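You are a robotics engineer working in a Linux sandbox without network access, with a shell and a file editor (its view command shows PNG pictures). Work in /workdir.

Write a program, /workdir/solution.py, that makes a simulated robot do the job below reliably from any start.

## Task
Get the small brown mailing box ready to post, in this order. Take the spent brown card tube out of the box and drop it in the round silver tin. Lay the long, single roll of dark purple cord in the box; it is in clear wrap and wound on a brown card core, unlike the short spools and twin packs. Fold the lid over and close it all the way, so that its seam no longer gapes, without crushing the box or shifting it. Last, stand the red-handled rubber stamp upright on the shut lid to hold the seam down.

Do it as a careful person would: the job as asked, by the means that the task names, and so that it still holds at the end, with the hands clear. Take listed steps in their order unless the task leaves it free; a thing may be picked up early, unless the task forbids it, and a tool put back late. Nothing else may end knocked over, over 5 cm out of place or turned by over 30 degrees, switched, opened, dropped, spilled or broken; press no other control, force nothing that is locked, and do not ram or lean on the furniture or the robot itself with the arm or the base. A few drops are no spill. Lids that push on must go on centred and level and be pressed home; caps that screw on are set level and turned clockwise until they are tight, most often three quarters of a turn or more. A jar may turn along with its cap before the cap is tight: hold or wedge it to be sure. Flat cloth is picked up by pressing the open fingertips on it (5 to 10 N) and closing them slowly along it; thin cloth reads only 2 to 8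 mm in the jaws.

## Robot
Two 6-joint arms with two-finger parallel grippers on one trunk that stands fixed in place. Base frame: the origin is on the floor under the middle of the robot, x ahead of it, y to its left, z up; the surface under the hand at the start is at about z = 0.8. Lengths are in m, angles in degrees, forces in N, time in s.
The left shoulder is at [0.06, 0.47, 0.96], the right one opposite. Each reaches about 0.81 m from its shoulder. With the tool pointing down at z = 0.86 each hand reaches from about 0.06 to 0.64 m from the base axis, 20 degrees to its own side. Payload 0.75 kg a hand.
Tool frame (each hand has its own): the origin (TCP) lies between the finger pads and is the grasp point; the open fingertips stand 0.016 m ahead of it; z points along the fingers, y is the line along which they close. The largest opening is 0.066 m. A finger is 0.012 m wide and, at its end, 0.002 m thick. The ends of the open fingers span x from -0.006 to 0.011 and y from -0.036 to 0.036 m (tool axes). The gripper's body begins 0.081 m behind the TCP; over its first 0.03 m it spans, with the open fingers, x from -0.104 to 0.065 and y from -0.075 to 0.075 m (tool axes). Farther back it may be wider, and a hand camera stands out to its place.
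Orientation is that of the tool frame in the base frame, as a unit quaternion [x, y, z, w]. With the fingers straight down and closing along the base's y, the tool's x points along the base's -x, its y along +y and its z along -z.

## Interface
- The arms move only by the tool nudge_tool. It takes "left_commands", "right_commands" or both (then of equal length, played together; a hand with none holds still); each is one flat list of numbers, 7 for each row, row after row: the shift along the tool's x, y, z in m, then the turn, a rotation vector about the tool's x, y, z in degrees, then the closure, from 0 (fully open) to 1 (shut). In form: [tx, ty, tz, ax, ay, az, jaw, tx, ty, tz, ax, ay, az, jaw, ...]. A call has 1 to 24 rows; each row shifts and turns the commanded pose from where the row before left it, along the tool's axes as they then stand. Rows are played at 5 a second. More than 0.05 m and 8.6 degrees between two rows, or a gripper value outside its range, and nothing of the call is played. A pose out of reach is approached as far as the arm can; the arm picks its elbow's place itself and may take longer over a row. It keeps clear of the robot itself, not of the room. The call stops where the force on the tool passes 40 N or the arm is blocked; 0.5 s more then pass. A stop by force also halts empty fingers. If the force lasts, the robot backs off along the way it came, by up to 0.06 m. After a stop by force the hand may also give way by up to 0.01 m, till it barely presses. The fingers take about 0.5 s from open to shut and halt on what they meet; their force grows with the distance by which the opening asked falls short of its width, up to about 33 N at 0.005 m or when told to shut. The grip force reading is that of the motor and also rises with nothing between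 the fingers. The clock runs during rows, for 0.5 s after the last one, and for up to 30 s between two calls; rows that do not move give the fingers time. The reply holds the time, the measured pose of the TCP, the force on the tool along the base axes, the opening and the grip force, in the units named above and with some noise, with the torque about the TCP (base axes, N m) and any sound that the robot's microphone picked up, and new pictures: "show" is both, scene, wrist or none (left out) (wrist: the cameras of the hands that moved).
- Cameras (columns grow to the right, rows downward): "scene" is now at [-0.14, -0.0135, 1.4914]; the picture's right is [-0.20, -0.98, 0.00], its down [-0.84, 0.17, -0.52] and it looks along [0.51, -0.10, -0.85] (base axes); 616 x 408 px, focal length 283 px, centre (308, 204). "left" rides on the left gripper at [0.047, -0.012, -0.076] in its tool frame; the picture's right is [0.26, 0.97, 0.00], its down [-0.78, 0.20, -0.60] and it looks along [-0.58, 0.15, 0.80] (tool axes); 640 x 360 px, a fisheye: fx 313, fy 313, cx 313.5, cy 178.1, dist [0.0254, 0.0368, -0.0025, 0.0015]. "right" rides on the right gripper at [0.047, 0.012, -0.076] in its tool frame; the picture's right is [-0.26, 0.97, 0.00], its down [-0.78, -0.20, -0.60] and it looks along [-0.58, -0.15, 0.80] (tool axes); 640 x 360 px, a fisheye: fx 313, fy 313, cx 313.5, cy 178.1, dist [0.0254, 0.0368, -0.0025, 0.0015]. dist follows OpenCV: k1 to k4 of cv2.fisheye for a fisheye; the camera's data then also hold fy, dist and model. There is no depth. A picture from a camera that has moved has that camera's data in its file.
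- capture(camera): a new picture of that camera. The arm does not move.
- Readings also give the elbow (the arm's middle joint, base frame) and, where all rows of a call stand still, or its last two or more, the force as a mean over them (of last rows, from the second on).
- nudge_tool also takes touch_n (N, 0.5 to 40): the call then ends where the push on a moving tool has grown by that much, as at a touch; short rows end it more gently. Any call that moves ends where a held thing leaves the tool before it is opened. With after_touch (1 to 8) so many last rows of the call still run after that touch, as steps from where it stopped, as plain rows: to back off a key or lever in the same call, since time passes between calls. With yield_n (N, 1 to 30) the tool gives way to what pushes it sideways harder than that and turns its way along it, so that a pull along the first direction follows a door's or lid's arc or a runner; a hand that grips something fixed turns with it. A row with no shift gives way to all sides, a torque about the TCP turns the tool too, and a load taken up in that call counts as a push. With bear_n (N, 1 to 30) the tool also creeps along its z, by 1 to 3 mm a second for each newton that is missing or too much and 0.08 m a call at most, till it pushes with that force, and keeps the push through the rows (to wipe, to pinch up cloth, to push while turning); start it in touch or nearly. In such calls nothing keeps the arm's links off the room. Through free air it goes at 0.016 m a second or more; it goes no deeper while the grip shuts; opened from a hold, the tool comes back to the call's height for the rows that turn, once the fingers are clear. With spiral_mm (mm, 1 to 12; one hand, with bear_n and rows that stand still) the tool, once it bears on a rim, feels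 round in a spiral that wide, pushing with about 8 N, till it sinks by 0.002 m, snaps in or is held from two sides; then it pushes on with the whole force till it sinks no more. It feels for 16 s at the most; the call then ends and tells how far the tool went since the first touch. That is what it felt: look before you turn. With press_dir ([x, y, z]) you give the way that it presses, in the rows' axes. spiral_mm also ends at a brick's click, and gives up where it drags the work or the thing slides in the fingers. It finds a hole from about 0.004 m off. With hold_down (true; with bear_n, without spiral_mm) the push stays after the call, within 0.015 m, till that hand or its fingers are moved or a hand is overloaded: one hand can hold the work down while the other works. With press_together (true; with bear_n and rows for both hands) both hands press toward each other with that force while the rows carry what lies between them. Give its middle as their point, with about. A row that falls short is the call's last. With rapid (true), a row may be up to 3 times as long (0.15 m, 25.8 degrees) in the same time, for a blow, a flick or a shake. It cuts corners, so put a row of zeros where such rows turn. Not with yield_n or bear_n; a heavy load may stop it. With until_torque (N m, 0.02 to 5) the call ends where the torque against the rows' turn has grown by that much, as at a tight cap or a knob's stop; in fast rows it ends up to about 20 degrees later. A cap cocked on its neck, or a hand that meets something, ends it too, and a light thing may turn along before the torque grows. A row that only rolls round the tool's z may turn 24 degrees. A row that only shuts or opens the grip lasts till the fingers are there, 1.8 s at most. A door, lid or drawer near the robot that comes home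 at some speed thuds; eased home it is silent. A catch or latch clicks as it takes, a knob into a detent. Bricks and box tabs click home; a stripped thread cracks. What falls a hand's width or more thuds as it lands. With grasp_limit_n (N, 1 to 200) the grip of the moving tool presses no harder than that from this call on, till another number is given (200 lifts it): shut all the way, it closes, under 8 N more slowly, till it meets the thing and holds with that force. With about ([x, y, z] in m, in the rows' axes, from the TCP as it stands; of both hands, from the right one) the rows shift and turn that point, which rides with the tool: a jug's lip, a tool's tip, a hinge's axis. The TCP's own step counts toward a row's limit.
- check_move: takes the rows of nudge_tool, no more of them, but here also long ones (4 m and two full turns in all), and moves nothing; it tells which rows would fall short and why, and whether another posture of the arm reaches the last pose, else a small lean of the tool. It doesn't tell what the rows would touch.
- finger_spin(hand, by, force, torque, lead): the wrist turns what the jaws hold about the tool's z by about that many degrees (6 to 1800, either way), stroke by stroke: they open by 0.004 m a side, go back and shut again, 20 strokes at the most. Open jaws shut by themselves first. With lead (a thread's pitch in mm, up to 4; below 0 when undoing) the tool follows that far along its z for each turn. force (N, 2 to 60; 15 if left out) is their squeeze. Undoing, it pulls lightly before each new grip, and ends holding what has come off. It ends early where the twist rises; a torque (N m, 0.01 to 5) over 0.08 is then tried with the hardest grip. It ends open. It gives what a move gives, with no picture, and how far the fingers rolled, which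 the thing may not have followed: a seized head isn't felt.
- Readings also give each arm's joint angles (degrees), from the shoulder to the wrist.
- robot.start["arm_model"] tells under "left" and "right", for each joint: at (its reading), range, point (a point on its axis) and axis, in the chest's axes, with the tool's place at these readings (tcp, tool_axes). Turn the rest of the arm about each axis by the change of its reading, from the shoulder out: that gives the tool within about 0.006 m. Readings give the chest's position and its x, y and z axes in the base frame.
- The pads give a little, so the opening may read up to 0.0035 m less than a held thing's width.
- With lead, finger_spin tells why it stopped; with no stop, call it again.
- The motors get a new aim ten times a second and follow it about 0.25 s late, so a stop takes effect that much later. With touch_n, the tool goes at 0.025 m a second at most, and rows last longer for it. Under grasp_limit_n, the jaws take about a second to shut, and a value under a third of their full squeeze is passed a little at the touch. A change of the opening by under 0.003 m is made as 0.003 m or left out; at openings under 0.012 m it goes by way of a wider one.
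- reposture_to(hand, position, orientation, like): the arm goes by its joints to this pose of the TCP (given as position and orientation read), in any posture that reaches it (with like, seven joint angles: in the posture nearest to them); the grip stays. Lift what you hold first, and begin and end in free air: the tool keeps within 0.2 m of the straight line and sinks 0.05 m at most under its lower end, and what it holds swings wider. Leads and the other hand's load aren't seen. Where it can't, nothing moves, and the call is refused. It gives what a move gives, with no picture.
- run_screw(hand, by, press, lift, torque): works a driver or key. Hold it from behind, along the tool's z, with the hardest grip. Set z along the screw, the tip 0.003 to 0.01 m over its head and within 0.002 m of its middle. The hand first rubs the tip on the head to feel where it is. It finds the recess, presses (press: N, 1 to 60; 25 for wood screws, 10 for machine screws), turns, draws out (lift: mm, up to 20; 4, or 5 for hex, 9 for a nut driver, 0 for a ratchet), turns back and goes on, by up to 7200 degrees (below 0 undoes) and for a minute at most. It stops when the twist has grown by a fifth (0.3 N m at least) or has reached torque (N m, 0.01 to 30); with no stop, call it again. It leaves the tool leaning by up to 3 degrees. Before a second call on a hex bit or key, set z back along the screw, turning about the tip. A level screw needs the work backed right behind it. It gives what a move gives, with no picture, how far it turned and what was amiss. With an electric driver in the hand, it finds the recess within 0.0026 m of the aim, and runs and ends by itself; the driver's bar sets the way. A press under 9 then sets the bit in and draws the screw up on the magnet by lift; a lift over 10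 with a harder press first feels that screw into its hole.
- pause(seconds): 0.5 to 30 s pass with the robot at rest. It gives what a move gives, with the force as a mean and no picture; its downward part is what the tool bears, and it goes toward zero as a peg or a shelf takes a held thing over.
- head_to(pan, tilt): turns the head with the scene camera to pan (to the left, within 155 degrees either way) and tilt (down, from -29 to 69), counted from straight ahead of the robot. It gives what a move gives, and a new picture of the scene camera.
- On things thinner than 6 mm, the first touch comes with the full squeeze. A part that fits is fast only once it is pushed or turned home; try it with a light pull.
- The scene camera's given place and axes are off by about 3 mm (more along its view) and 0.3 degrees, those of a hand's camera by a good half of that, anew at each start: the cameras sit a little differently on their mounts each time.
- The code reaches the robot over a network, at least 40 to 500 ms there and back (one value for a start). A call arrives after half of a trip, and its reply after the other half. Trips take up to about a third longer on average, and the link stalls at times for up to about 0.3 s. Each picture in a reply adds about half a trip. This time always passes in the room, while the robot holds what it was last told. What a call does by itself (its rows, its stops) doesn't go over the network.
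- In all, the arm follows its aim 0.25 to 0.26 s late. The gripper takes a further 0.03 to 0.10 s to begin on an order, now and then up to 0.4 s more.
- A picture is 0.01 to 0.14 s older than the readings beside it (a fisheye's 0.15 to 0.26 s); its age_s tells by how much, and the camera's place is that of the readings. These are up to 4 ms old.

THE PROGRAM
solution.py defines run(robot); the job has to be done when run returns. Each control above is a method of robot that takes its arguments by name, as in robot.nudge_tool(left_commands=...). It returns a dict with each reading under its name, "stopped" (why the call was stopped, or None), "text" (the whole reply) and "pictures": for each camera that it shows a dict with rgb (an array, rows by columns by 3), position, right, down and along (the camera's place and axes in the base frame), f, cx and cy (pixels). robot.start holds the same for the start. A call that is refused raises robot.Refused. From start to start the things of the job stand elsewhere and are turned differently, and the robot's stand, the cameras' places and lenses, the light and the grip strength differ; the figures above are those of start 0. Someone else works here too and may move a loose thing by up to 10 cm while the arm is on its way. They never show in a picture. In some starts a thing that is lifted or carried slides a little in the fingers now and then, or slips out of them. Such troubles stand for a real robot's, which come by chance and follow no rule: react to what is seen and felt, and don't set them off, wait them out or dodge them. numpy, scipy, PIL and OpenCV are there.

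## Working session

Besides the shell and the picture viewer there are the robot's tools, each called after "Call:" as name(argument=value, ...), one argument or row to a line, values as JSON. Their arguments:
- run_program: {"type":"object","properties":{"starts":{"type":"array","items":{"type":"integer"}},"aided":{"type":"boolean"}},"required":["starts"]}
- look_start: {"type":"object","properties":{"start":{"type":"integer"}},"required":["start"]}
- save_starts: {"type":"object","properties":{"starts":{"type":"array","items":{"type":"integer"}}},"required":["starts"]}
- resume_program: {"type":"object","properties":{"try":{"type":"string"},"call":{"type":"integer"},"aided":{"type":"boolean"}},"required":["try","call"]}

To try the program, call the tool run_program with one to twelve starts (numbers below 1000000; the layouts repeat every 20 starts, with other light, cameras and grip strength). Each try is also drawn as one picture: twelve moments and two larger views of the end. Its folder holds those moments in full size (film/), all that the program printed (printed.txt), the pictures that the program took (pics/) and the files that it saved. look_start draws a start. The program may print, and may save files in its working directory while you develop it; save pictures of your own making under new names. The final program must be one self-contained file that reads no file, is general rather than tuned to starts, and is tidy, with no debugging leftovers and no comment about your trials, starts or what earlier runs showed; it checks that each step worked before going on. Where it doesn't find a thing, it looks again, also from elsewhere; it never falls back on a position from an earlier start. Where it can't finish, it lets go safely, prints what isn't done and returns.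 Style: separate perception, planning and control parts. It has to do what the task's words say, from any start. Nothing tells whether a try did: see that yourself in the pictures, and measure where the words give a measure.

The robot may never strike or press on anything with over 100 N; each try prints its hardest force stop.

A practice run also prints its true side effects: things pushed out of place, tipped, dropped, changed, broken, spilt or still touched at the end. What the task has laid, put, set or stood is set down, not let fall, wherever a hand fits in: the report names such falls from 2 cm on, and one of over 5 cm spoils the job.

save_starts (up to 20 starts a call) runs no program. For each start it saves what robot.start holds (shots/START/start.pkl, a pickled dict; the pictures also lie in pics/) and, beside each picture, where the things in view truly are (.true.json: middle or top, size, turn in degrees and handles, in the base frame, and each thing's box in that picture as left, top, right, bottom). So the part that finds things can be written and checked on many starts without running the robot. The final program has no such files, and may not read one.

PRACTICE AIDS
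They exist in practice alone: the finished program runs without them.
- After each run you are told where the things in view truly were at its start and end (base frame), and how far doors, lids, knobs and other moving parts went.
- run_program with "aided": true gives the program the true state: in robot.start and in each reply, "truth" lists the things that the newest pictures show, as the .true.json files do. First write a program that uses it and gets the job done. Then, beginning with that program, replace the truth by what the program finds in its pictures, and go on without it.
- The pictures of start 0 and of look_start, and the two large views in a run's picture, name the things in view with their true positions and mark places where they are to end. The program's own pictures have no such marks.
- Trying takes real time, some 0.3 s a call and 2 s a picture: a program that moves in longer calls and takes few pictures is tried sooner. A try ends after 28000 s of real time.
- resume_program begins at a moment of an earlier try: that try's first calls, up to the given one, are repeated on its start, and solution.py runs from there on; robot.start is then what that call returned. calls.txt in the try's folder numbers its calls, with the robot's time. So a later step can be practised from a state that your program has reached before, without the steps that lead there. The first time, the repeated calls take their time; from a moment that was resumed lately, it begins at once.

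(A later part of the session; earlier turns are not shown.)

```bash
cd /workdir; cat src/30_find.py src/40_plan.py
```

```text
# How sure the sighting is (from 0 to 1), the thing as seen, and the view's error that goes with it.
Sighting = namedtuple("Sighting", "rating thing error")


def likeness(view, thing):
    """How well, from 0 to 1, the thing's hues show within its outline and stay within it."""
    if not thing.HUES:
        return 1.0
    outside = np.ones_like(view.open)
    cv2.fillConvexPoly(outside, view.hull(np.concatenate(thing.corners())), 0)
    gaps = cv2.distanceTransform(outside, cv2.DIST_L2, 3) / view.pixels_per_metre(thing.middle())
    inner, outer = (view.logs[zone & (view.open > 0)] for zone in (gaps < 0.001, (0.003 < gaps) & (gaps < 0.022)))
    if min(len(inner), len(outer)) < 10:
        return 0.0
    around = np.median(outer[outer.sum(1) >= np.median(outer.sum(1))], axis=0)
    inner, outer = (((logs - around) @ np.transpose(thing.HUES)).min(1).clip(0, 1) for logs in (inner, outer))
    kept, spilt = (inner > 0.75).sum(), (outer > 0.75).sum()
    return np.percentile(inner, 85) * kept / (kept + 2 * spilt + 1)


def likely_poses(view, bench, thing, places, stances):
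    """Yield the thing in distinct poses, on the places and in the stances, the best scoring first."""
    eye, axes = view.camera()
    places = places[(unit(places - eye) @ axes[:, 2] > 0.5) & view.sees(view.project(places + 0.015 * UP))]
    size = 0.22 * (eye[2] - TABLE)
    cells = np.unique(np.round(places / [size, size, 0.01]), axis=0, return_inverse=True)[1].ravel()
    rated = []
    for group in (places[cells == cell] for cell in np.unique(cells)):
        middle = group.mean(0)
        step = thing.STEP * view.pixels_per_metre(middle)
        for height, axes in stances:
            trial = thing.at(middle + height * UP, axes)
            shifts = view.project(trial.middle() + group - middle) - view.project(trial.middle())
            scores = Outline(view, trial, 2 * step).scores(view, shifts, 0.7 + 0.8 * step)
            rated.append((scores.max(), trial.at(group[scores.argmax()] + height * UP, axes)))
    best = []
    for _, trial in sorted(rated, key=lambda rating: -rating[0]):
        if bench.admits(trial) and all(np.linalg.norm(trial.middle() - other.middle()) > 0.015
                                       or abs(trial.axes[:, 2] @ other.axes[:, 2]) < 0.93 for other in best):
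            best.append(trial)
            yield trial


def best_sighting(sightings):
    return max(sightings, key=lambda sighting: sighting.rating, default=Sighting(0.0, None, None))


def find(view, bench, kind, centre, reach):
    """Search the view for a thing of that kind up to reach from centre."""
    thing = bench.get(kind) or kind(centre)
    view = view.suited_to(thing, bench.others(kind))
    places = np.insert(grid(reach, kind.STEP) + centre[:2], 2, TABLE, axis=1)
    places = places[(WORK_AREA[0] < places[:, :2]).all(1) & (places[:, :2] < WORK_AREA[1]).all(1)]
    places[:, 2] = bench.floor(places, kind)
    by_walls = places[bench.wall_gaps(places) < 0.035]
    trials = [(trial, perched) for perched, options in enumerate(((places, kind.STANCES), (by_walls, kind.PERCHES)))
              for trial in itertools.islice(likely_poses(view, bench, thing, *options), 7)]
    settled = kind in bench and not issubclass(kind, Portable)
    if settled:
        trials.append((thing.at(*thing.pose()), False))
    error, sightings = view.error, []
    for trial, perched in trials:
        view.error, trial.spread = error, np.array(kind.SPREAD)
        trial.spread[2:5] += perched * np.array([0.002, 4, 4])
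        rating = Fit(view, trial).refine() * likeness(view, trial) * bench.admits(trial)
        rating *= min(1, 0.2 + 1.3 * exposure(view, trial))
        x, y, z = trial.middle()
        away = np.hypot(x - centre[0], y - centre[1])
        surprise = (0.3 * away + settled * min(8 * away, 0.07) + 4 * max(0, x - STOCK_LINE)
                    + 0.05 * abs(trial.axes[2, 2] - thing.axes[2, 2]) + perched * 3 * (z - TABLE - 0.01))
        sightings.append(Sighting(rating - surprise, trial, view.error))
    return best_sighting(sightings)


def align(view, bench, kind, reach, rolls=(0,)):
    """Find the hand's error from a thing that is taken to be in its place.

    The thing may seem to lie up to reach off, and the hand may be rolled by any of rolls.
    """
    view = view.suited_to(bench[kind], bench.others(kind))
    error, sightings = view.error, []
    for roll in rolls:
        view.error, trial = error, copy.deepcopy(bench[kind])
        trial.spread = np.array([0.001, 0.001, 0, 0, 0, 1, 8])[:len(trial.state)]
        fit = Fit(view, trial)
        view.error = error + np.eye(6)[5] * roll
        fit.slide(reach)
        sightings.append(Sighting(fit.refine(), trial, view.error))
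    return best_sighting(sightings)


def find_in_hand(view, load):
    """Fit the load, whose pose is given in the tool frame, to its hand's view."""
    view, sightings = view.from_tool().suited_to(load), []
    for pitch, shift in itertools.product(load.PITCHES, (0, -0.015, 0.015)):
        trial = load.at(*chained((np.array([shift, 0, 0]), rotation([0, pitch, 0])), load.pose()))
        trial.spread = np.array([0.008, 0.002, 0.004, 2, 1 + max(load.PITCHES) / 7, 4])
        fit = Fit(view, trial)
        fit.slide(0.006)
        rating = fit.refine() * likeness(view, trial)
        surprise = degrees_between(trial.pose()[1], load.pose()[1]) / 300
        sightings.append(Sighting(rating - surprise - 4 * np.linalg.norm(trial.middle() - load.middle()), trial, None))
    return best_sighting(sightings)


# ======================================================================== planning

HOVER = 0.04          # how far back from a grasp the hand takes its last look
HEADROOM = 0.026      # how far over a rim a load hangs before it is lowered
TIP = np.array([0.003, 0.0, 0.018])
EYE, GAZE = np.array([0.047, 0.0, -0.076]), np.array([-0.434, 0.0, 0.901])
BODY = np.concatenate([edge_points(cuboid((-0.028, 0.028), (-0.075, 0.075), (-0.111, -0.081)), 9),
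                       edge_points(cuboid((-0.104, 0), (-0.028, 0.028), (-0.111, -0.081)), 6),
                       edge_points(cuboid((0.028, 0.065), (-0.034, 0.034), (-0.111, -0.07)), 4),
                       lathe([(0.045, -z) for z in np.arange(0.12, 0.26, 0.02)], 12)])

# The attitudes of the tool that are tried, and what each costs for leaning oddly.
ANGLES = cuboid(range(-180, 180, 15), range(-54, 67, 8), range(-24, 25, 8))
ATTITUDES = np.array([attitude(*angles) for angles in ANGLES])
ODDNESS = abs(ANGLES[:, 1] - 18) / 16 + abs(ANGLES[:, 2]) / 7

# Where a thing is to go: the spot under its middle, the ways that its z may point (None for any),
# the shifts from there at which it may be let go, the rim to pass over, the thing that the spot is in or on,
# and the way out from there for each metre of height.
Goal = namedtuple("Goal", "spot ways shifts rim landmark exit", defaults=(UP,))
Transfer = namedtuple("Transfer", "cost arm grasp release goal")


class Kinematics:
    """An arm as waist, shoulder, elbow and a wrist whose three axes meet."""

    FLANGE = np.array([[0.0, 0.0, 1.0], [0.0, 1.0, 0.0], [-1.0, 0.0, 0.0]])
    LOW, HIGH = np.array([-150, -150, 28, -120, 12, -160]), np.array([150, -14, 150, 120, 118, 160])

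    def __init__(self, start, side):
        model = start["arm_model"][side]
        shoulder, elbow, wrist = np.array(model["point"])[[1, 3, 5]]
        self.shoulder = shoulder + start["chest position"]
        self.upper, self.fore = np.linalg.norm(elbow - shoulder), np.linalg.norm(wrist - elbow)
        self.hand = np.linalg.norm(model["tcp"] - wrist)

    def joints(self, pose):
        """The joint angles for a pose, or for arrays of positions and axes."""
        a, b = self.upper, self.fore
        x, y, z = (pose[0] - self.hand * pose[1][..., 2] - self.shoulder).T
        far = np.sqrt(x * x + y * y + z * z).clip(0.05, a + b - 0.001)
        waist = np.arctan2(y, x)
        rise = np.arctan2(z, np.hypot(x, y)) + np.arccos((a * a + far * far - b * b) / (2 * a * far))
        bend = np.arccos((far * far - a * a - b * b) / (2 * a * b))
        fore = Rotation.from_euler("ZY", np.transpose([waist, bend - rise])).inv().as_matrix()
        wrist = np.moveaxis(fore @ pose[1] @ self.FLANGE.T, (-2, -1), (0, 1))
        return np.degrees([waist, -rise, bend, np.arctan2(wrist[1, 0], -wrist[2, 0]),
                           np.arccos(wrist[0, 0].clip(-1, 1)), np.arctan2(wrist[0, 1], wrist[0, 2])]).T

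    def pose(self, joints):
        upper = turn("ZY", joints[:2])
        fore = upper @ rotation([0, joints[2], 0])
        axes = fore @ turn("XYX", joints[3:]) @ self.FLANGE
        return self.shoulder + self.upper * upper[:, 0] + self.fore * fore[:, 0] + self.hand * axes[:, 2], axes

    def strain(self, *poses):
        """What the worst of the poses costs for a twisted wrist and for joints near the end of their range."""
        joints = np.array([self.joints(pose) for pose in poses])
        room = np.minimum(joints - self.LOW, self.HIGH - joints).min(-1)
        cost = 0.7 * (12 - room).clip(0) + abs(joints[..., 3]) / 40 + abs(joints[..., 5]) / 45
        return np.where(room < 0, np.inf, cost).max(0)

    def lifted(self, pose, heights):
        """The pose raised by each of the heights, as far as the joints' ranges allow."""
        joints = self.joints((pose[0] + np.outer(heights, UP), np.array([pose[1]] * len(heights))))
        return [self.pose(row) for row in joints.clip(np.minimum(self.LOW, joints[0]), np.maximum(self.HIGH, joints[0]))]

    def sweep(self, start, end, step):
        """Poses on the way that the joints take from start to end, each kept in its range."""
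        first, last = self.joints(start), self.joints(end).clip(self.LOW, self.HIGH)
        count = max(len(between(start, end, step, 500 * step)), int(abs(last - first).max() / (500 * step)))
        return [self.pose(joints) for joints in np.linspace(first, last, count + 1)[1:]]


def hand_points(width, load=None):
    """Points all over the hand and over its load, in the tool frame."""
    blocks = load.blocks() if load else []
    return np.concatenate([*finger_points(width), BODY]
                          + [placed(pose, edge_points(cuboid(*zip(low, high)), 5)) for pose, low, high in blocks])


class Room:
    """How far each place over the bench is from the nearest of some blocks, up to FAR."""

    CELL, UNIT, FAR = 0.002, 0.0002, 0.035
    CORNER, LAST = np.array([0.1, -0.64, TABLE - 0.01]), np.array([290, 640, 135])

    def __init__(self, blocks):
        self.gaps = np.full(self.LAST + 1, self.FAR / self.UNIT, np.uint8)
        for (position, axes), low, high in blocks:
            corners = placed((position, axes), cuboid(*zip(low, high)))
            span = tuple(map(slice, self.cells(corners.min(0) - self.FAR), self.cells(corners.max(0) + self.FAR) + 1))
            lines = [first + self.CELL * cells for first, cells in zip(self.CORNER - position, np.ogrid[span])]
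            squares = 0
            for axis, least, most in zip(axes.T, low, high):
                along = sum(np.float32(line * share) for line, share in zip(lines, axis) if abs(share) > 1e-4)
                squares = squares + np.maximum(least - along, along - most).clip(0) ** 2
            self.gaps[span] = np.minimum(self.gaps[span], np.sqrt(squares) / self.UNIT)

    def cells(self, points):
        return np.rint((points - self.CORNER) / self.CELL).astype(int).clip(0, self.LAST)

    def clearance(self, pose, points):
        """The least distance of the tool's points from the blocks."""
        return self.gaps[tuple(self.cells(placed(pose, points)).T)].min() * self.UNIT

    def risk(self, poses, points, margin=0.011):
        """What it costs that the tool comes nearer to the blocks than the margin."""
        gap = np.inf
        for pose in poses:
            gap = min(gap, self.clearance(pose, points))
            if gap < 0.001:
                return np.inf
        return 16 * max(0, 1 - gap / margin) ** 1.5


def ranked(costs, surcharge, bound, count=1):
    """The cheapest options under the bound as (total cost, index); the slow surcharge is asked sparingly."""
    best = []
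    for index in np.argsort(costs):
        if costs[index] >= (best[-1][0] if len(best) == count else bound):
            break
        total = costs[index] + surcharge(index)
        if total < bound:
            best = sorted(best + [(total, index)])[:count]
    return best


def route(kinematics, start, goal, points, room, step, margin=0.025):
    """The way to the goal that rises no more than it takes to keep the margin, as far as that can be kept."""
    ends = [(pose[0], room.clearance(pose, points) - 0.003) for pose in (start, goal)]

    def shortfall(pose):
        wanted = min(margin, *(gap + 0.3 * np.linalg.norm(pose[0] - position) for position, gap in ends))
        return max(0, wanted - room.clearance(pose, points))

    way = [start] + kinematics.sweep(start, goal, 0.006)
    if any(map(shortfall, way)):
        lifts = np.arange(0, 0.24, 0.006)
        columns = [kinematics.lifted(pose, lifts) for pose in way]
        costs = np.array([[shortfall(pose) for pose in column] for column in columns]) * 5000 + 25 * lifts + 1
        way = [columns[station][level] for station, level in cheapest_profile(costs)]
    return thinned(way + [goal], step, 7)


def cheapest_profile(costs):
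    """The cells (station, level) of the cheapest walk through all stations that begins and ends on level 0."""
    levels = np.arange(costs.shape[1])
    totals, entries = np.where(levels == 0, 0.0, np.inf), []
    for column in costs:
        sums = np.cumsum(column)
        options = totals[:, None] + abs(sums - sums[:, None]) + column[np.minimum.outer(levels, levels)]
        totals = options.min(0)
        entries.append(options.argmin(0))
    cells, level = [], 0
    for station in reversed(range(len(costs))):
        entry = entries[station][level]
        cells += [(station, passed) for passed in np.linspace(level, entry, abs(entry - level) + 1, dtype=int)]
        level = entry
    return cells[::-1]


def viewpoint(arm, bench, point, tool, distance):
    """A pose, with axes near the given ones, whose camera looks at the point from that far; or None."""
    tools = np.concatenate([[tool], ATTITUDES[(ANGLES[:, 2] == 0) & (ANGLES[:, 1] > -20)]])
    positions = point - tools @ (EYE + distance * GAZE)
    turns = np.degrees(Rotation.from_matrix(tools @ tool.T).magnitude())
    flatness = np.degrees(np.arccos(-(tools @ GAZE)[:, 2]))
    costs = arm.kinematics.strain((positions, tools)) + turns / 10 + (flatness - 46).clip(0) / 4
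    points, room = hand_points(arm.OPEN, arm.load), Room(bench.blocks(type(arm.load)))
    screens = bench[Box].blocks() if Box in bench else []

    def surcharge(index):
        pose = positions[index], tools[index]
        return room.risk([pose], points, 0.03) + 15 * screened(placed(pose, EYE), point[None], screens)[0]

    return next(((positions[index], tools[index]) for _, index in ranked(costs, surcharge, 50)), None)


def heading(tool):
    """The yaw of the tool's attitude."""
    return bearing(-tool[:, 0])


def lowest_tip(tools, width):
    """How far the lower fingertip is above the TCP."""
    return (tools[..., 2, :] @ cuboid((-0.002, 0.007), (-width / 2, width / 2), [0.017]).T).min(-1)


def backed(pose, distance):
    return moved(pose, -distance * pose[1][..., 2])


def in_hand(grasp, thing):
    """The thing in the tool frame, as the closing fingers will centre and turn it."""
    position, axes = chained(inverse(grasp), thing.pose())
    handle = placed((position, axes), thing.handle()) * [1, 0, 1]
    axes = swing(axes[:, 2], unit(axes[:, 2] * [1, 0, 1])) @ axes
    return thing.at(handle - axes @ thing.handle(), axes)


def plan_grasps(arm, bench, room, thing, count):
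    """The cheapest poses in which to close the fingers on the thing, as (cost, pose)."""
    axis, handle = thing.pose()[1][:, 2], placed(thing.pose(), thing.handle())
    tools = turn("Z", [bearing(axis) * (abs(axis[2]) < 0.9)]) @ ATTITUDES
    square = abs(tools[:, :, 1] @ axis) < np.sin(np.radians(thing.SKEW))
    tools, oddness = (np.repeat(values[square], len(thing.GRIPS), 0) for values in (tools, ODDNESS))
    along, beside, short = np.resize(thing.GRIPS, (len(tools), 3)).T[..., None]
    poses = handle + along * axis + beside * tools[:, :, 1] - short * tools[:, :, 2], tools
    costs = (oddness + (250 * abs(along) + 550 * abs(beside) + 250 * short).ravel()
             + arm.kinematics.strain(poses, backed(poses, HOVER), moved(poses, 0.05 * UP)))
    opening = bench.opening(thing)
    costs[poses[0][:, 2] + lowest_tip(tools, opening) < bench.floor(handle, type(thing)) + 0.001] = np.inf
    points, between_tips = hand_points(opening), cuboid((-0.002, 0.007), np.arange(-0.5, 0.5, 0.04) * opening, [0.017])

    def surcharge(index):
        pose = poses[0][index], tools[index]
        if room.clearance(pose, between_tips) < 0.001:
            return np.inf
        return room.risk([pose, backed(pose, HOVER / 2), backed(pose, HOVER), moved(pose, 0.03 * UP)], points)

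    return [(cost, (poses[0][index], tools[index])) for cost, index in ranked(costs, surcharge, 30, count)]


def over_rim(release, load, goal):
    """The pose over the release in which the load hangs clear of the goal's rim."""
    bottom = placed(release, np.concatenate(load.corners()))[:, 2].min()
    return moved(release, goal.exit * (goal.rim + HEADROOM - bottom))


def plan_release(arm, room, load, goal, width, near=None):
    """The cheapest pose, if possible with axes near the given ones, in which to let go of the load."""
    tools, costs = ATTITUDES, ODDNESS
    if near is not None:
        tools = np.concatenate([[near], tools])
        costs = np.r_[0, costs] / 2 + np.degrees(Rotation.from_matrix(tools @ near.T).magnitude()) / 5
    if goal.ways is not None:
        axes = tools @ load.pose()[1][:, 2]
        wanted = goal.ways[(axes @ goal.ways.T).argmax(1)]
        close = (axes * wanted).sum(1) > np.cos(np.radians(10))
        tools, costs = (swing(axes, wanted) @ tools)[close], costs[close]
    corners = tools @ np.concatenate(load.corners()).T
    bottoms = np.minimum(corners[:, 2].min(1), lowest_tip(tools, width) - 0.001)
    positions = goal.spot - np.c_[(corners.min(2) + corners.max(2))[:, :2] / 2, bottoms]
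    positions = np.concatenate([positions + shift for shift in goal.shifts])
    tools = np.concatenate([tools] * len(goal.shifts))
    rise = goal.exit * (goal.rim + HEADROOM - goal.spot[2])
    costs = (np.concatenate([costs + shift @ shift / 0.012 ** 2 for shift in goal.shifts])
             + arm.kinematics.strain((positions, tools), (positions + rise, tools)))
    points = hand_points(width + load.SLACK)

    def surcharge(index):
        return room.risk([(positions[index] + rise * share, tools[index]) for share in (0, 0.3, 0.6, 1)], points)

    return next(((cost, (positions[index], tools[index])) for cost, index in ranked(costs, surcharge, 30)),
                (np.inf, None))


def plan_holds(arms, bench, room, thing):
    """The cheapest grasps of all arms, as (cost, arm, pose)."""
    holds = [(cost, arm, grasp) for arm in arms for cost, grasp in plan_grasps(arm, bench, room, thing, 60)]
    return sorted(holds, key=lambda hold: hold[0])


def plan_transfer(holds, room, thing, goal):
    """The cheapest way to take the thing to the goal by one of the holds."""
    best = Transfer(np.inf, None, None, None, goal)
    for cost, arm, grasp in holds:
        if cost < best.cost:
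            extra, release = plan_release(arm, room, in_hand(grasp, thing), goal, thing.WIDTH)
            if cost + extra < best.cost:
                best = Transfer(cost + extra, arm, grasp, release, goal)
    return best


def free_spots(bench, kind, near):
    """Bare spots on the bench, apart from each other, the nearest to a point first."""
    spots = np.insert(grid(0.3, 0.02) + [0.3, near[1]], 2, TABLE, axis=1)
    taken = np.concatenate([edge_points(corners, 8) for thing in bench.others(kind) for corners in thing.corners()])
    chosen = []
    for spot in sorted(spots[abs(spots[:, 0] - 0.34) < 0.09], key=lambda spot: np.linalg.norm(spot - near)):
        if (all(np.linalg.norm(spot - other) > 0.09 for other in chosen)
                and np.linalg.norm((taken - spot)[:, :2], axis=1).min() > 0.07):
            chosen.append(spot)
            yield spot


def on_bench(spot, axes):
    return Goal(spot, axes[None, :, 2], np.zeros((1, 3)), TABLE, None)


def plan_move(arms, bench, thing, goal):
    """The transfer to the goal or, if that is awkward, to a stop on the bench from which it is easier."""
    room = Room(bench.blocks(type(thing)))
    holds = plan_holds(arms, bench, room, thing)
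    best = plan_transfer(holds, room, thing, goal)
    bound = best.cost - 6
    for spot in itertools.islice(free_spots(bench, type(thing), thing.middle()), 4):
        for height, axes in thing.stops():
            if holds and bound > max(12, holds[0][0] + 2):
                first, stopped = plan_transfer(holds, room, thing, on_bench(spot, axes)), thing.at(spot + height * UP, axes)
                if first.cost < bound:
                    onward = plan_transfer(plan_holds(arms, bench, room, stopped), room, stopped, goal)
                    if onward.cost < bound:
                        best, bound = first, max(first.cost, onward.cost)
    return best


def likely_pushes(bench, thing):
    """Spots behind the thing, each with the shift of a fingertip that takes it into the open; the best first."""
    balls, pushes = thing.balls(), []

    def openness(points):
        gaps = bench.wall_gaps(points).clip(0, 0.035) - 0.1 * abs(points[..., 0] - 0.36)
        return np.mean(gaps.mean(-1) + gaps.max(-1))

    for way in lathe([(1, 0)], 24):
        tips = balls.mean(0) - np.outer(np.arange(0.004, 0.08, 0.001), way)
        spans = np.linalg.norm((balls - tips[:, None])[..., :2], axis=2) - thing.BALL
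        tips[:, 2] = balls[spans.argmin(1), 2] + 0.4 * thing.BALL
        last = np.argmax((spans.min(1) > 0.02) | (bench.wall_gaps(tips) < 0.0025))
        leeway = spans[last].min()
        gain = openness(balls + np.multiply.outer([0.01, 0.02, 0.03], way)[:, None]) - openness(balls)
        pushes.append((gain * max(leeway + 0.005, 0.0001), tips[last], way * (leeway + 0.028)))
    return [push[1:] for push in sorted(pushes, key=lambda push: -push[0])[:6]]


def plan_nudge(arms, bench, thing):
    """An arm, the pose in which its shut fingertips stand behind the thing, and their shift; or None."""
    room, points, options = Room(bench.blocks(type(thing))), hand_points(0), []
    points = points[points[:, 2] < 0.005]
    for rank, (tip, shift) in enumerate(likely_pushes(bench, thing)):
        poses = tip - ATTITUDES @ TIP, ATTITUDES

        def surcharge(index):
            pose = poses[0][index] + 0.003 * unit(shift), ATTITUDES[index]      # the fingers may brush the wall
            return room.risk([pose, backed(pose, HOVER / 2), backed(pose, HOVER), moved(pose, shift)], points)

        for arm in arms:
            costs = (3 * rank + ODDNESS / 2 + 3 * abs(ATTITUDES[:, :, 0] @ unit(shift))
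                     + arm.kinematics.strain(poses, backed(poses, HOVER)))
            options += [(cost, (arm, (poses[0][index], ATTITUDES[index]), shift))
                        for cost, index in ranked(costs, surcharge, 40)]
    return min(options, key=lambda option: option[0], default=(0, None))[1]


def plan_fold(arms, bench):
    """An arm, and the poses in which its shut fingertips push the lid over and ease it home."""
    box = bench[Box]
    angles = np.r_[np.arange(box.angle + 20, 12, -5), np.arange(10, -1, -0.6)]
    tips = np.array([placed(box.opened(angle).lid(), [0.088, 0, 0.001]) for angle in angles])
    level = ANGLES[:, 2] == 0
    tools, points = ATTITUDES[level], hand_points(0)
    points = points[points[:, 2] < -0.035]
    stages = [(tip, Room(bench.blocks(Box) + box.opened(min(angle, box.angle)).blocks()))
              for tip, angle in zip(tips[::3], angles[::3])]

    def surcharge(index):
        tool = tools[index]
        return max(room.risk([(tip - tool @ TIP, tool)], points, 0.015) for tip, room in stages)

    options = []
    for arm in arms:
        costs = ODDNESS[level] + arm.kinematics.strain(*((tip - tools @ TIP, tools) for tip, _ in stages))
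        options += [(cost, arm, tools[index]) for cost, index in ranked(costs, surcharge, 30)]
    if not options:
        return None, []
    _, arm, tool = min(options, key=lambda option: option[0])
    return arm, [(tip - tool @ TIP, tool) for tip in tips]
```

```bash
cd /workdir; cat src/50_control.py; sed -n 1,392p src/60_job.py
```

```text
# ======================================================================== control


class Slipped(Exception):
    """The load has left the fingers."""


class Arm:
    """One arm, moved by the true pose of its tool; load is what it holds, in the tool frame.

    Each joint has to be led by its PLAY in the way that it moves; sag is what it falls short by
    beyond that, and offsets are what the pictures show its reading to be off by.
    """

    PLAY = np.array([0.15, 0.4, 0.48, 0.22, 0.25, 0.2])
    OPEN = 0.066

    def __init__(self, robot, side):
        self.robot, self.side, self.reply, self.load = robot, side, robot.start, None
        self.kinematics = Kinematics(robot.start, side)
        self.offsets, self.sag, self.way = np.zeros(6), np.zeros(6), np.zeros(6)
        self.aim = self.kinematics.joints(self.reading())
        self.jaw = float(np.clip(1 - self.width() / self.OPEN, 0, 1))
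        self.home = np.array([0.22, np.copysign(0.45, self.kinematics.shoulder[1]), 1.05]), attitude(0)

    def width(self):
        return self.reply[f"{self.side}_width"]

    def reading(self):
        return (np.array(self.reply[f"{self.side}_position"]),
                Rotation.from_quat(self.reply[f"{self.side}_orientation"]).as_matrix())

    def joints(self):
        return self.kinematics.joints(self.reading()) + self.offsets

    def pose(self):
        return self.kinematics.pose(self.joints())

    def holds(self, thing):
        return thing.WIDTHS[0] < self.width() < thing.WIDTHS[1]

    def lead(self, pose):
        """How far the aim has to be ahead of the joints; the shoulder's load and friction grow with the reach."""
        reach = np.linalg.norm((backed(pose, self.kinematics.hand)[0] - self.kinematics.shoulder)[:2])
        return self.sag + self.PLAY * self.way + np.eye(6)[1] * (0.9 - reach * (3.2 - 1.6 * self.way[1]))

    def play(self, rows, **options):
        """Play one call; returns whether it ran to its end."""
        commands = {f"{self.side}_commands": np.ravel([[*row, self.jaw] for row in rows]).astype(float).tolist()}
        self.reply = self.robot.nudge_tool(**commands, **{"show": "none", **options})
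        stopped = self.reply["stopped"]
        if stopped:
            self.aim = self.kinematics.joints(self.reading())
        elif "bear_n" in options:
            self.way = np.clip((self.kinematics.joints(moved(self.pose(), -0.005 * UP)) - self.joints()) / 0.15, -1, 1)
            self.aim = self.kinematics.joints(self.reading()) + self.lead(self.pose())
        if self.load and stopped:
            self.reply = self.robot.pause(seconds=1.0)
        if self.load and not self.holds(self.load):
            raise Slipped
        return not stopped

    def wait(self, rows=1, **options):
        return self.play(np.zeros((rows, 6)), **options)

    def follow(self, poses, free=True):
        """Go through the poses, a row each; returns whether nothing stopped it.

        At the end of a move through free air the arm learns its sag.
        """
        joints, aim, rows = self.joints(), self.kinematics.pose(self.aim), []
        for pose in poses:
            goal = self.kinematics.joints(pose)
            self.way = np.clip(self.way + (goal - joints) / 0.15, -1, 1)
            joints, self.aim = goal, goal - self.offsets + self.lead(pose)
            for position, axes in between(aim, self.kinematics.pose(self.aim), 0.049, 8.4):
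                rows.append([*(position - aim[0]) @ aim[1], *rotation_vector(aim[1].T @ axes)])
                aim = position, axes
        if not all(self.play(rows[first:first + 24]) for first in range(0, len(rows), 24)):
            return False
        if free:
            self.sag = np.clip(self.sag + 0.7 * (joints - self.joints()), -2, 2)
        return True

    def go(self, pose, step=0.008):
        return self.follow(between(self.pose(), pose, step, 4))

    def settle(self, pose, tolerance=0.002):
        """Go to the pose, and make up for what the soft joints fall short by."""
        for _ in range(3):
            if np.linalg.norm(self.pose()[0] - pose[0]) < tolerance:
                break
            if not self.go(pose, 0.006):
                return False
        return True

    def feel_floor(self, floor):
        """Sink till a fingertip touches the floor, and correct the offsets by that; returns whether it did."""
        def gap():
            return self.pose()[0][2] + lowest_tip(self.pose()[1], self.width()) - floor

        self.bear_down(gap() + 0.012, 3)
        if gap() > 0.016:
            return False
        self.offsets = self.offsets + self.kinematics.joints(moved(self.pose(), -gap() * UP)) - self.joints()
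        return True

    def rise(self, height, way=UP):
        return self.follow(self.kinematics.sweep(self.pose(), moved(self.pose(), height * way), 0.008))

    def bear_down(self, depth, force, way=-UP):
        """Sink by feel, by the depth and a little more at most, and press with the force."""
        self.wait(min(int(depth / 0.0032) + 4, 24), bear_n=force, press_dir=(way @ self.pose()[1]).tolist())

    def push(self, shift):
        """Move slowly by the shift, with a fingertip against something."""
        self.follow(between(self.pose(), moved(self.pose(), shift), 0.003, 4), free=False)

    def grip(self, width, force=15.0):
        jaw = float(np.clip(1 - width / self.OPEN, 0, 1))
        if jaw != self.jaw:
            self.jaw = jaw
            self.wait(2, grasp_limit_n=force)

    def span(self):
        """How wide the load may be between the fingers once it rests."""
        return max(self.width(), self.load.WIDTH)

    def let_go(self):
        width, self.load = self.span() + self.load.SLACK, None
        self.grip(width)

    def look(self, spread):
        """The view of the hand's camera, in which the joints' offsets may be off by the spread."""
        self.wait(show="wrist")
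        picture = self.reply["pictures"][self.side]
        view = HandView(picture, self.kinematics, self.reading(), self.offsets, self.width())
        view.spread = spread
        return view


# ======================================================================== the job

# How far the joints' offsets may be off: before any look, after one elsewhere, and after one close by.
UNKNOWN = np.array([1.2, 1.2, 1.5, 2.0, 2.0, 3.0])
ROUGH = np.array([0.4, 0.4, 0.4, 1.0, 1.0, 1.0])
FINE = np.array([0.15, 0.15, 0.15, 0.3, 0.3, 0.3])
SEEN = 0.5            # the least rating of a sighting that is believed
SHUT = 2.2            # the most that the lid's angle may measure when it is shut


class Unfinished(Exception):
    """The job can't go on."""


def in_tin(bench):
    spot = np.r_[bench[Tin].state[:2], TABLE + Tin.FLOOR]
    return Goal(spot, None, np.outer([0.005, 0.011, 0.017, 0.035], UP), TABLE + Tin.HEIGHT, Tin)


def in_box(bench):
    """The hand goes in and out at a slant, to get under the flap of the open lid."""
    position, (ahead, across, _) = bench[Box].pose()[0], bench[Box].pose()[1].T
    return Goal(position + (Box.FLOOR + 0.002) * UP, np.outer([1, -1], across),
                np.outer(np.arange(-0.012, 0.007, 0.002), ahead), TABLE + Box.HEIGHT, Box, UP + 0.3 * ahead)


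def on_lid(bench):
    spot = placed(bench[Box].opened(0).lid(), [0.069, 0, 0.001])
    return Goal(spot, UP[None], np.zeros((1, 3)), spot[2], Box)


def arrived(bench, thing, goal):
    """Whether the thing rests, pointing as it should, in or on the goal's landmark."""
    corners, axis = np.concatenate(thing.corners()), thing.pose()[1][:, 2]
    if goal.rim > goal.spot[2]:
        return bench[goal.landmark].inset(corners).min() > -0.006 and corners[:, 2].max() < goal.rim + 0.003
    return np.linalg.norm((thing.middle() - goal.spot)[:2]) < 0.02 and (goal.ways @ axis).max() > 0.98


class Job:
    def __init__(self, robot):
        self.robot, self.bench, self.calibrations = robot, Bench(), {}
        self.arms = [Arm(robot, side) for side in ("left", "right")]
        self.steps = [("drop the card tube in the tin", lambda: self.deliver(Tube, in_tin)),
                      ("lay the roll of cord in the box", lambda: self.deliver(Roll, in_box)),
                      ("close the lid", self.shut_lid),
                      ("stand the stamp on the lid", lambda: self.deliver(Stamp, on_lid))]

    # ---------------------------------------------------------------- getting about

    def travel(self, arm, goal):
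        for other in self.arms:
            if other is not arm and goal is not arm.home:
                self.park(other)
        points, room = hand_points(arm.width(), arm.load), Room(self.bench.blocks(type(arm.load)) + Bench.STOCK)
        for _ in range(3):
            if arm.follow(route(arm.kinematics, arm.pose(), goal, points, room, 0.015 if arm.load else 0.03)):
                return
        raise Unfinished(f"the {arm.side} arm is blocked")

    def park(self, arm):
        if np.linalg.norm(arm.pose()[0] - arm.home[0]) > 0.06:
            self.travel(arm, arm.home)

    def nearest_arm(self, point):
        """The arm that holds something or else the one nearest to the point, and easy axes for its tool there."""
        arm = min(self.arms, key=lambda arm: (not arm.load, np.linalg.norm(point - arm.kinematics.shoulder)))
        return arm, attitude(bearing(point - arm.kinematics.shoulder), 15)

    # ---------------------------------------------------------------- looking

    def look_at(self, arm, point, tool, distance, spread):
        pose = viewpoint(arm, self.bench, point, tool, distance)
        if pose:
            self.travel(arm, pose)
            if not arm.load:
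                arm.grip(arm.OPEN)
        return self.look(arm, spread)

    def look(self, arm, spread):
        """The hand's view; it also shows where the hand's load is now."""
        view = arm.look(spread)
        if arm.load:
            sighting = find_in_hand(view, arm.load)
            if sighting.rating > 0.35:
                arm.load = sighting.thing
            self.bench[type(arm.load)] = arm.load.at(*chained(arm.pose(), arm.load.pose()))
        return view

    def overview(self, pan=0, tilt=52):
        return View(self.robot.head_to(pan=pan, tilt=tilt)["pictures"]["scene"])

    def further_views(self, near, small):
        """Views from the head, unless the thing is small, and from the hands over all of the bench."""
        for pan, tilt in () if small else ((0, 52), (25, 42), (-25, 42)):
            for arm in self.arms:
                self.park(arm)
            yield self.overview(pan, tilt)
        spots = [near, *cuboid((0.28, 0.44), np.arange(-0.4, 0.41, 0.16), [TABLE + 0.02])]
        for spot in sorted(spots, key=lambda spot: np.linalg.norm(spot - near)):
            arm, tool = self.nearest_arm(spot)
            if not arm.load:
                yield self.look_at(arm, spot, attitude(heading(tool), -10), 0.28, FINE)

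    def search(self, kind):
        """Put the thing on the bench wherever it seems to be, and yield each time, till no view is left."""
        near = self.bench[kind].middle() if kind in self.bench else np.r_[WORK_AREA.mean(0), TABLE]
        for view in self.further_views(near, kind is Tube):
            sighting = find(view, self.bench, kind, near, 1.0)
            if sighting.rating > SEEN:
                self.bench[kind] = sighting.thing
                yield
        raise Unfinished(f"the {kind.NAME} is nowhere to be seen")

    def survey(self):
        for arm in self.arms:
            self.park(arm)
        view, middle = self.overview(), np.r_[WORK_AREA.mean(0), TABLE]
        for kind in (Box, Tin, Stamp, Roll):
            sighting = find(view, self.bench, kind, middle, 1.0)
            if sighting.rating > SEEN:
                self.bench[kind] = sighting.thing
            else:
                next(self.search(kind))
        self.bench[Tube] = Tube(placed(self.bench[Box].pose(), UP * (Box.FLOOR + Tube.LENGTH / 2)))

    def has_moved(self, kind):
        """Whether the head's camera finds the box or the tin in a new place; if so, the bench is updated."""
        before = self.bench[kind]
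        sighting = find(self.overview(), self.bench, kind, before.middle(), 0.03)
        if sighting.rating < SEEN:
            next(self.search(kind))
        elif np.linalg.norm(sighting.thing.corners()[0] - before.corners()[0], axis=1).max() > 0.004:
            self.bench[kind] = before.at(*sighting.thing.pose())
        return self.bench[kind] is not before

    def calibrate(self, arm):
        """Look at the box from the hand and from the head, which gives the arm's offsets and the lid's angle."""
        hints = self.search(Box)
        for _ in range(6):
            point, across = self.bench[Box].middle() + 0.015 * UP, self.bench[Box].pose()[1][:, 1] * -arm.home[0][1]
            view = self.look_at(arm, point, attitude(bearing(across), 20), 0.28, UNKNOWN)
            if self.has_moved(Box) and np.linalg.norm((self.bench[Box].middle() - point)[:2]) > 0.02:
                continue
            sighting = align(view, self.bench, Box, 0.03, (-8, -4, 0, 4, 8))
            if sighting.rating > SEEN:
                self.bench[Box] = self.bench[Box].opened(sighting.thing.angle)
                arm.offsets = self.calibrations[arm] = sighting.error
                return
            next(hints)
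        raise Unfinished("the mailing box can't be made out")

    def still_there(self, arm, view, kind, tolerance):
        """Whether the hand's view shows the thing about where it was; if so, it corrects the arm's offsets."""
        sighting = align(view, self.bench, kind, 0.015)
        there = sighting.rating > SEEN and np.linalg.norm(view.tool(sighting.error)[0] - view.tool()[0]) < tolerance
        if there:
            arm.offsets = view.error = sighting.error
        return there

    def in_place(self, arm, view, kind):
        """Whether the box or the tin is where it was, as the hand's view or else the head shows it."""
        return self.still_there(arm, view, kind, 0.012) or not self.has_moved(kind)

    def inspect(self, arm, kind, tool):
        """Find a portable thing from close by."""
        hints = self.search(kind)
        while True:
            if arm not in self.calibrations:
                self.calibrate(arm)
            arm.offsets = self.calibrations[arm]
            point = self.bench[kind].middle()
            holder = self.bench.holder(point)
            target = (point + self.bench[holder or kind].middle()) / 2
            view = self.look_at(arm, target, attitude(heading(tool), kind.LEAN), 0.23 if holder is Box else 0.19, ROUGH)
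            if holder:
                self.in_place(arm, view, holder)
            view.spread = FINE / 3
            sighting = find(view, self.bench, kind, point, 0.13)
            if sighting.rating > SEEN:
                self.bench[kind] = sighting.thing
                return
            next(hints)
            arm, tool = self.nearest_arm(self.bench[kind].middle())

    # ---------------------------------------------------------------- handling

    def hover(self, arm, kind, pose, opening, tolerance):
        """Go short of the pose and look at the thing from there; returns whether it is still in its place."""
        if arm not in self.calibrations:
            self.calibrate(arm)
        arm.offsets = self.calibrations[arm]
        arm.grip(opening)
        self.travel(arm, backed(pose, HOVER))
        arm.settle(backed(pose, HOVER), 0.004)
        return self.still_there(arm, self.look(arm, ROUGH), kind, tolerance)

    def pick(self, arm, kind, grasp, misses):
        """Take the thing; returns whether the hand has it. After two misses, it needn't show up in the last look."""
        thing = self.bench[kind]
        if not self.hover(arm, kind, grasp, self.bench.opening(thing), 0.008 + 0.003 * misses) and misses < 2:
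            return False
        if self.close_in(arm, grasp, self.bench.floor(thing.middle(), kind)):
            arm.grip(0, thing.SQUEEZE)
            if arm.holds(thing):
                arm.load = in_hand(arm.pose(), thing)
                arm.rise(0.025)
                arm.offsets = self.calibrations[arm]
                return True
            arm.grip(self.bench.opening(thing))
        arm.go(backed(grasp, HOVER))
        return False

    def nudge(self, kind):
        """Push the thing into the open with a fingertip; returns whether a hand could get there."""
        plan = plan_nudge(self.arms, self.bench, self.bench[kind])
        if not plan:
            return False
        arm, pose, shift = plan
        self.hover(arm, kind, pose, 0, 0.01)
        if arm.settle(backed(pose, 0.018)):
            arm.bear_down(0.007, 2, pose[1][:, 2])
            arm.push(shift + max(pose[0][2] - arm.pose()[0][2], 0) * UP)
        arm.rise(HOVER, -pose[1][:, 2])
        self.bench[kind] = self.bench[kind].at(*moved(self.bench[kind].pose(), shift / 2))
        return True

    def tip_over(self, arm):
        """Set the roll down in the open, and roll it a quarter turn with the tip of an open finger."""
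        self.put_aside(arm)
        arm.grip(arm.OPEN)
        room, points, tool = Room(self.bench.blocks(Roll) + Bench.STOCK), hand_points(arm.OPEN), arm.pose()[1]
        start = np.r_[arm.pose()[0][:2], TABLE + 1.6 * Roll.RADIUS - lowest_tip(tool, arm.OPEN)], tool
        way = max(np.outer([1, -1], unit(tool[:, 1] * [1, 1, 0])),
                  key=lambda way: room.clearance(moved(start, 0.05 * way), points) + 0.001 * way[0])
        if arm.settle(start):
            arm.push(0.048 * way)
        arm.rise(HOVER)
        self.bench[Roll] = self.bench[Roll].at(*moved(self.bench[Roll].pose(), 0.028 * way))

    @staticmethod
    def close_in(arm, grasp, floor):
        """Bring the open fingers to the grasp; where that is low over the bench, they go down to touch it."""
        if not arm.settle(backed(grasp, HOVER / 2 + 0.005)):
            return False
        if floor > TABLE or grasp[0][2] + lowest_tip(grasp[1], arm.width()) > TABLE + 0.012:
            return arm.settle(grasp) and np.linalg.norm(arm.pose()[0] - grasp[0]) < 0.009
        return arm.go(moved(grasp, 0.008 * UP)) and arm.feel_floor(TABLE)

    def put(self, arm, goal_on, tool):
        """Set the load down at the goal and let go of it; returns whether that could be done."""
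        kind = type(arm.load)
        for _ in range(5):
            goal, room = goal_on(self.bench), Room(self.bench.blocks(kind))
            _, release = plan_release(arm, room, arm.load, goal, arm.span(), tool)
            if not release:
                return False
            if kind is Roll:
                self.turn_load(arm, room, release[1])
            self.travel(arm, over_rim(release, arm.load, goal))
            view, tool = self.look(arm, ROUGH), release[1]
            if goal.landmark and not self.in_place(arm, view, goal.landmark):
                continue
            _, release = plan_release(arm, room, arm.load, goal, arm.span(), tool)
            if release and degrees_between(tool, release[1]) < 12 and self.lower(arm, release, goal):
                self.bench[kind] = arm.load.at(*chained(arm.pose(), arm.load.pose()))
                arm.let_go()
                arm.rise(goal.rim - goal.spot[2] + 0.04, goal.exit)
                return True
        return False

    def turn_load(self, arm, room, tool):
        """Turn a long load on the spot if there is room, so that it passes over the box's wall end on."""
        turned = arm.pose()[0], tool
        if (degrees_between(arm.pose()[1], tool) > 30 and arm.kinematics.strain(turned) < 12
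                and not room.risk([turned], hand_points(arm.width(), arm.load), 0.015)):
            self.travel(arm, turned)

    def lower(self, arm, release, goal):
        """Bring the load down to the release; if it meets something on the way, go back up."""
        hover = over_rim(release, arm.load, goal)
        done = arm.settle(hover, 0.005) and arm.settle(moved(hover, -0.012 * goal.exit))
        if goal.rim > goal.spot[2]:
            done = done and arm.go(release, 0.005)
        elif done:
            arm.bear_down(arm.pose()[0][2] - release[0][2] + 0.008, 3)
        if done and arm.pose()[0][2] - release[0][2] < 0.015:
            return True
        arm.go(hover)
        return False

    def put_aside(self, arm):
        """Set the load down on a bare spot of the bench."""
        thing = arm.load.at(*chained(arm.pose(), arm.load.pose()))
        axes = max((axes for _, axes in thing.STANCES), key=lambda axes: abs(axes[:, 2] @ thing.axes[:, 2]))
        for spot in itertools.islice(free_spots(self.bench, type(thing), thing.middle()), 4):
            if self.put(arm, lambda bench: on_bench(spot, axes), arm.pose()[1]):
                return
        raise Unfinished(f"there is no room to set the {thing.NAME} down")

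    def note_slip(self, arm):
        """Expect the load on whatever is under the hand, and take the hand away from it."""
        kind, point = type(arm.load), placed(arm.pose(), arm.load.middle())
        height, axes = kind.STANCES[0]
        self.bench[kind], arm.load = kind(np.r_[point[:2], self.bench.floor(point, kind) + height], axes), None
        arm.rise(0.05)
        for container in (Box, Tin):
            self.has_moved(container)

    # ---------------------------------------------------------------- the steps

    def deliver(self, kind, goal_on):
        """Bring a thing to its goal, from wherever it is or gets to, till a look shows it set down there."""
        room = Room(self.bench.blocks(kind))
        holds = plan_holds(self.arms, self.bench, room, self.bench[kind])
        plan = plan_transfer(holds, room, self.bench[kind], goal_on(self.bench))
        arm, tool = (plan.arm, plan.grasp[1]) if plan.arm else self.nearest_arm(self.bench[kind].middle())
        misses, fallen = 0, False
        for rounds_left in reversed(range(16)):
            self.inspect(arm, kind, tool)
            goal = goal_on(self.bench)
            if arrived(self.bench, self.bench[kind], goal) and not (fallen and rounds_left > 4):
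                return
            plan = plan_move(self.arms, self.bench, self.bench[kind], goal)
            if not plan.arm or misses > 2:
                if not self.nudge(kind) and not arrived(self.bench, self.bench[kind], goal):
                    break
                misses = 0
                continue
            arm, tool = plan.arm, plan.grasp[1]
            try:
                if not self.pick(arm, kind, plan.grasp, misses):
                    misses += 1
                    continue
                misses, fallen, tool = 0, False, plan.release[1]
                if kind is Roll and arm.width() < Roll.ON_EDGE and rounds_left > 7:
                    self.tip_over(arm)
                elif not self.put(arm, goal_on if plan.goal is goal else lambda bench: plan.goal, tool):
                    self.put_aside(arm)
            except Slipped:
                fallen = kind is not Tube
                self.note_slip(arm)
        raise Unfinished(f"the {kind.NAME} would not get to its place")

    def shut_lid(self):
        """Fold the lid over with a fingertip and press it home, till a look shows it shut."""
        for force in (4, 6, 8):
            arm, stroke = plan_fold(self.arms, self.bench)
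            if not arm:
                raise Unfinished("no hand can get at the lid")
            arm.grip(0, 5)
            self.travel(arm, stroke[0])
            if arm.follow(stroke, free=False):
                arm.bear_down(0.006, force)
            self.bench[Box] = self.bench[Box].opened(0)
            arm.rise(0.04)
            self.calibrate(arm)
            from_head = find(self.overview(), self.bench, Box, self.bench[Box].middle(), 0.01).thing
            if (self.bench[Box].angle + from_head.angle) / 2 < SHUT:
                return
        raise Unfinished("the lid would not shut")

    def do(self):
        self.survey()
        while self.steps:
            self.steps[0][1]()
            self.steps.pop(0)

    def withdraw(self):
        """Leave both hands empty and clear of the things."""
        for arm in self.arms:
            try:
                if arm.load:
                    self.put_aside(arm)
            except Slipped:
                self.note_slip(arm)
            except Unfinished:
                arm.bear_down(0.06, 3)
                arm.let_go()
                arm.rise(0.06)
        for arm in self.arms:
            self.park(arm)


def run(robot):
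    job = Job(robot)
    for stage in (job.do, job.withdraw):
        try:
            stage()
        except (Unfinished, Slipped, robot.Refused) as trouble:
            print(f"Stopped: {trouble}.")
    print("Not done: " + "; ".join(name for name, _ in job.steps) + "." if job.steps else "The box is ready to post.")
```

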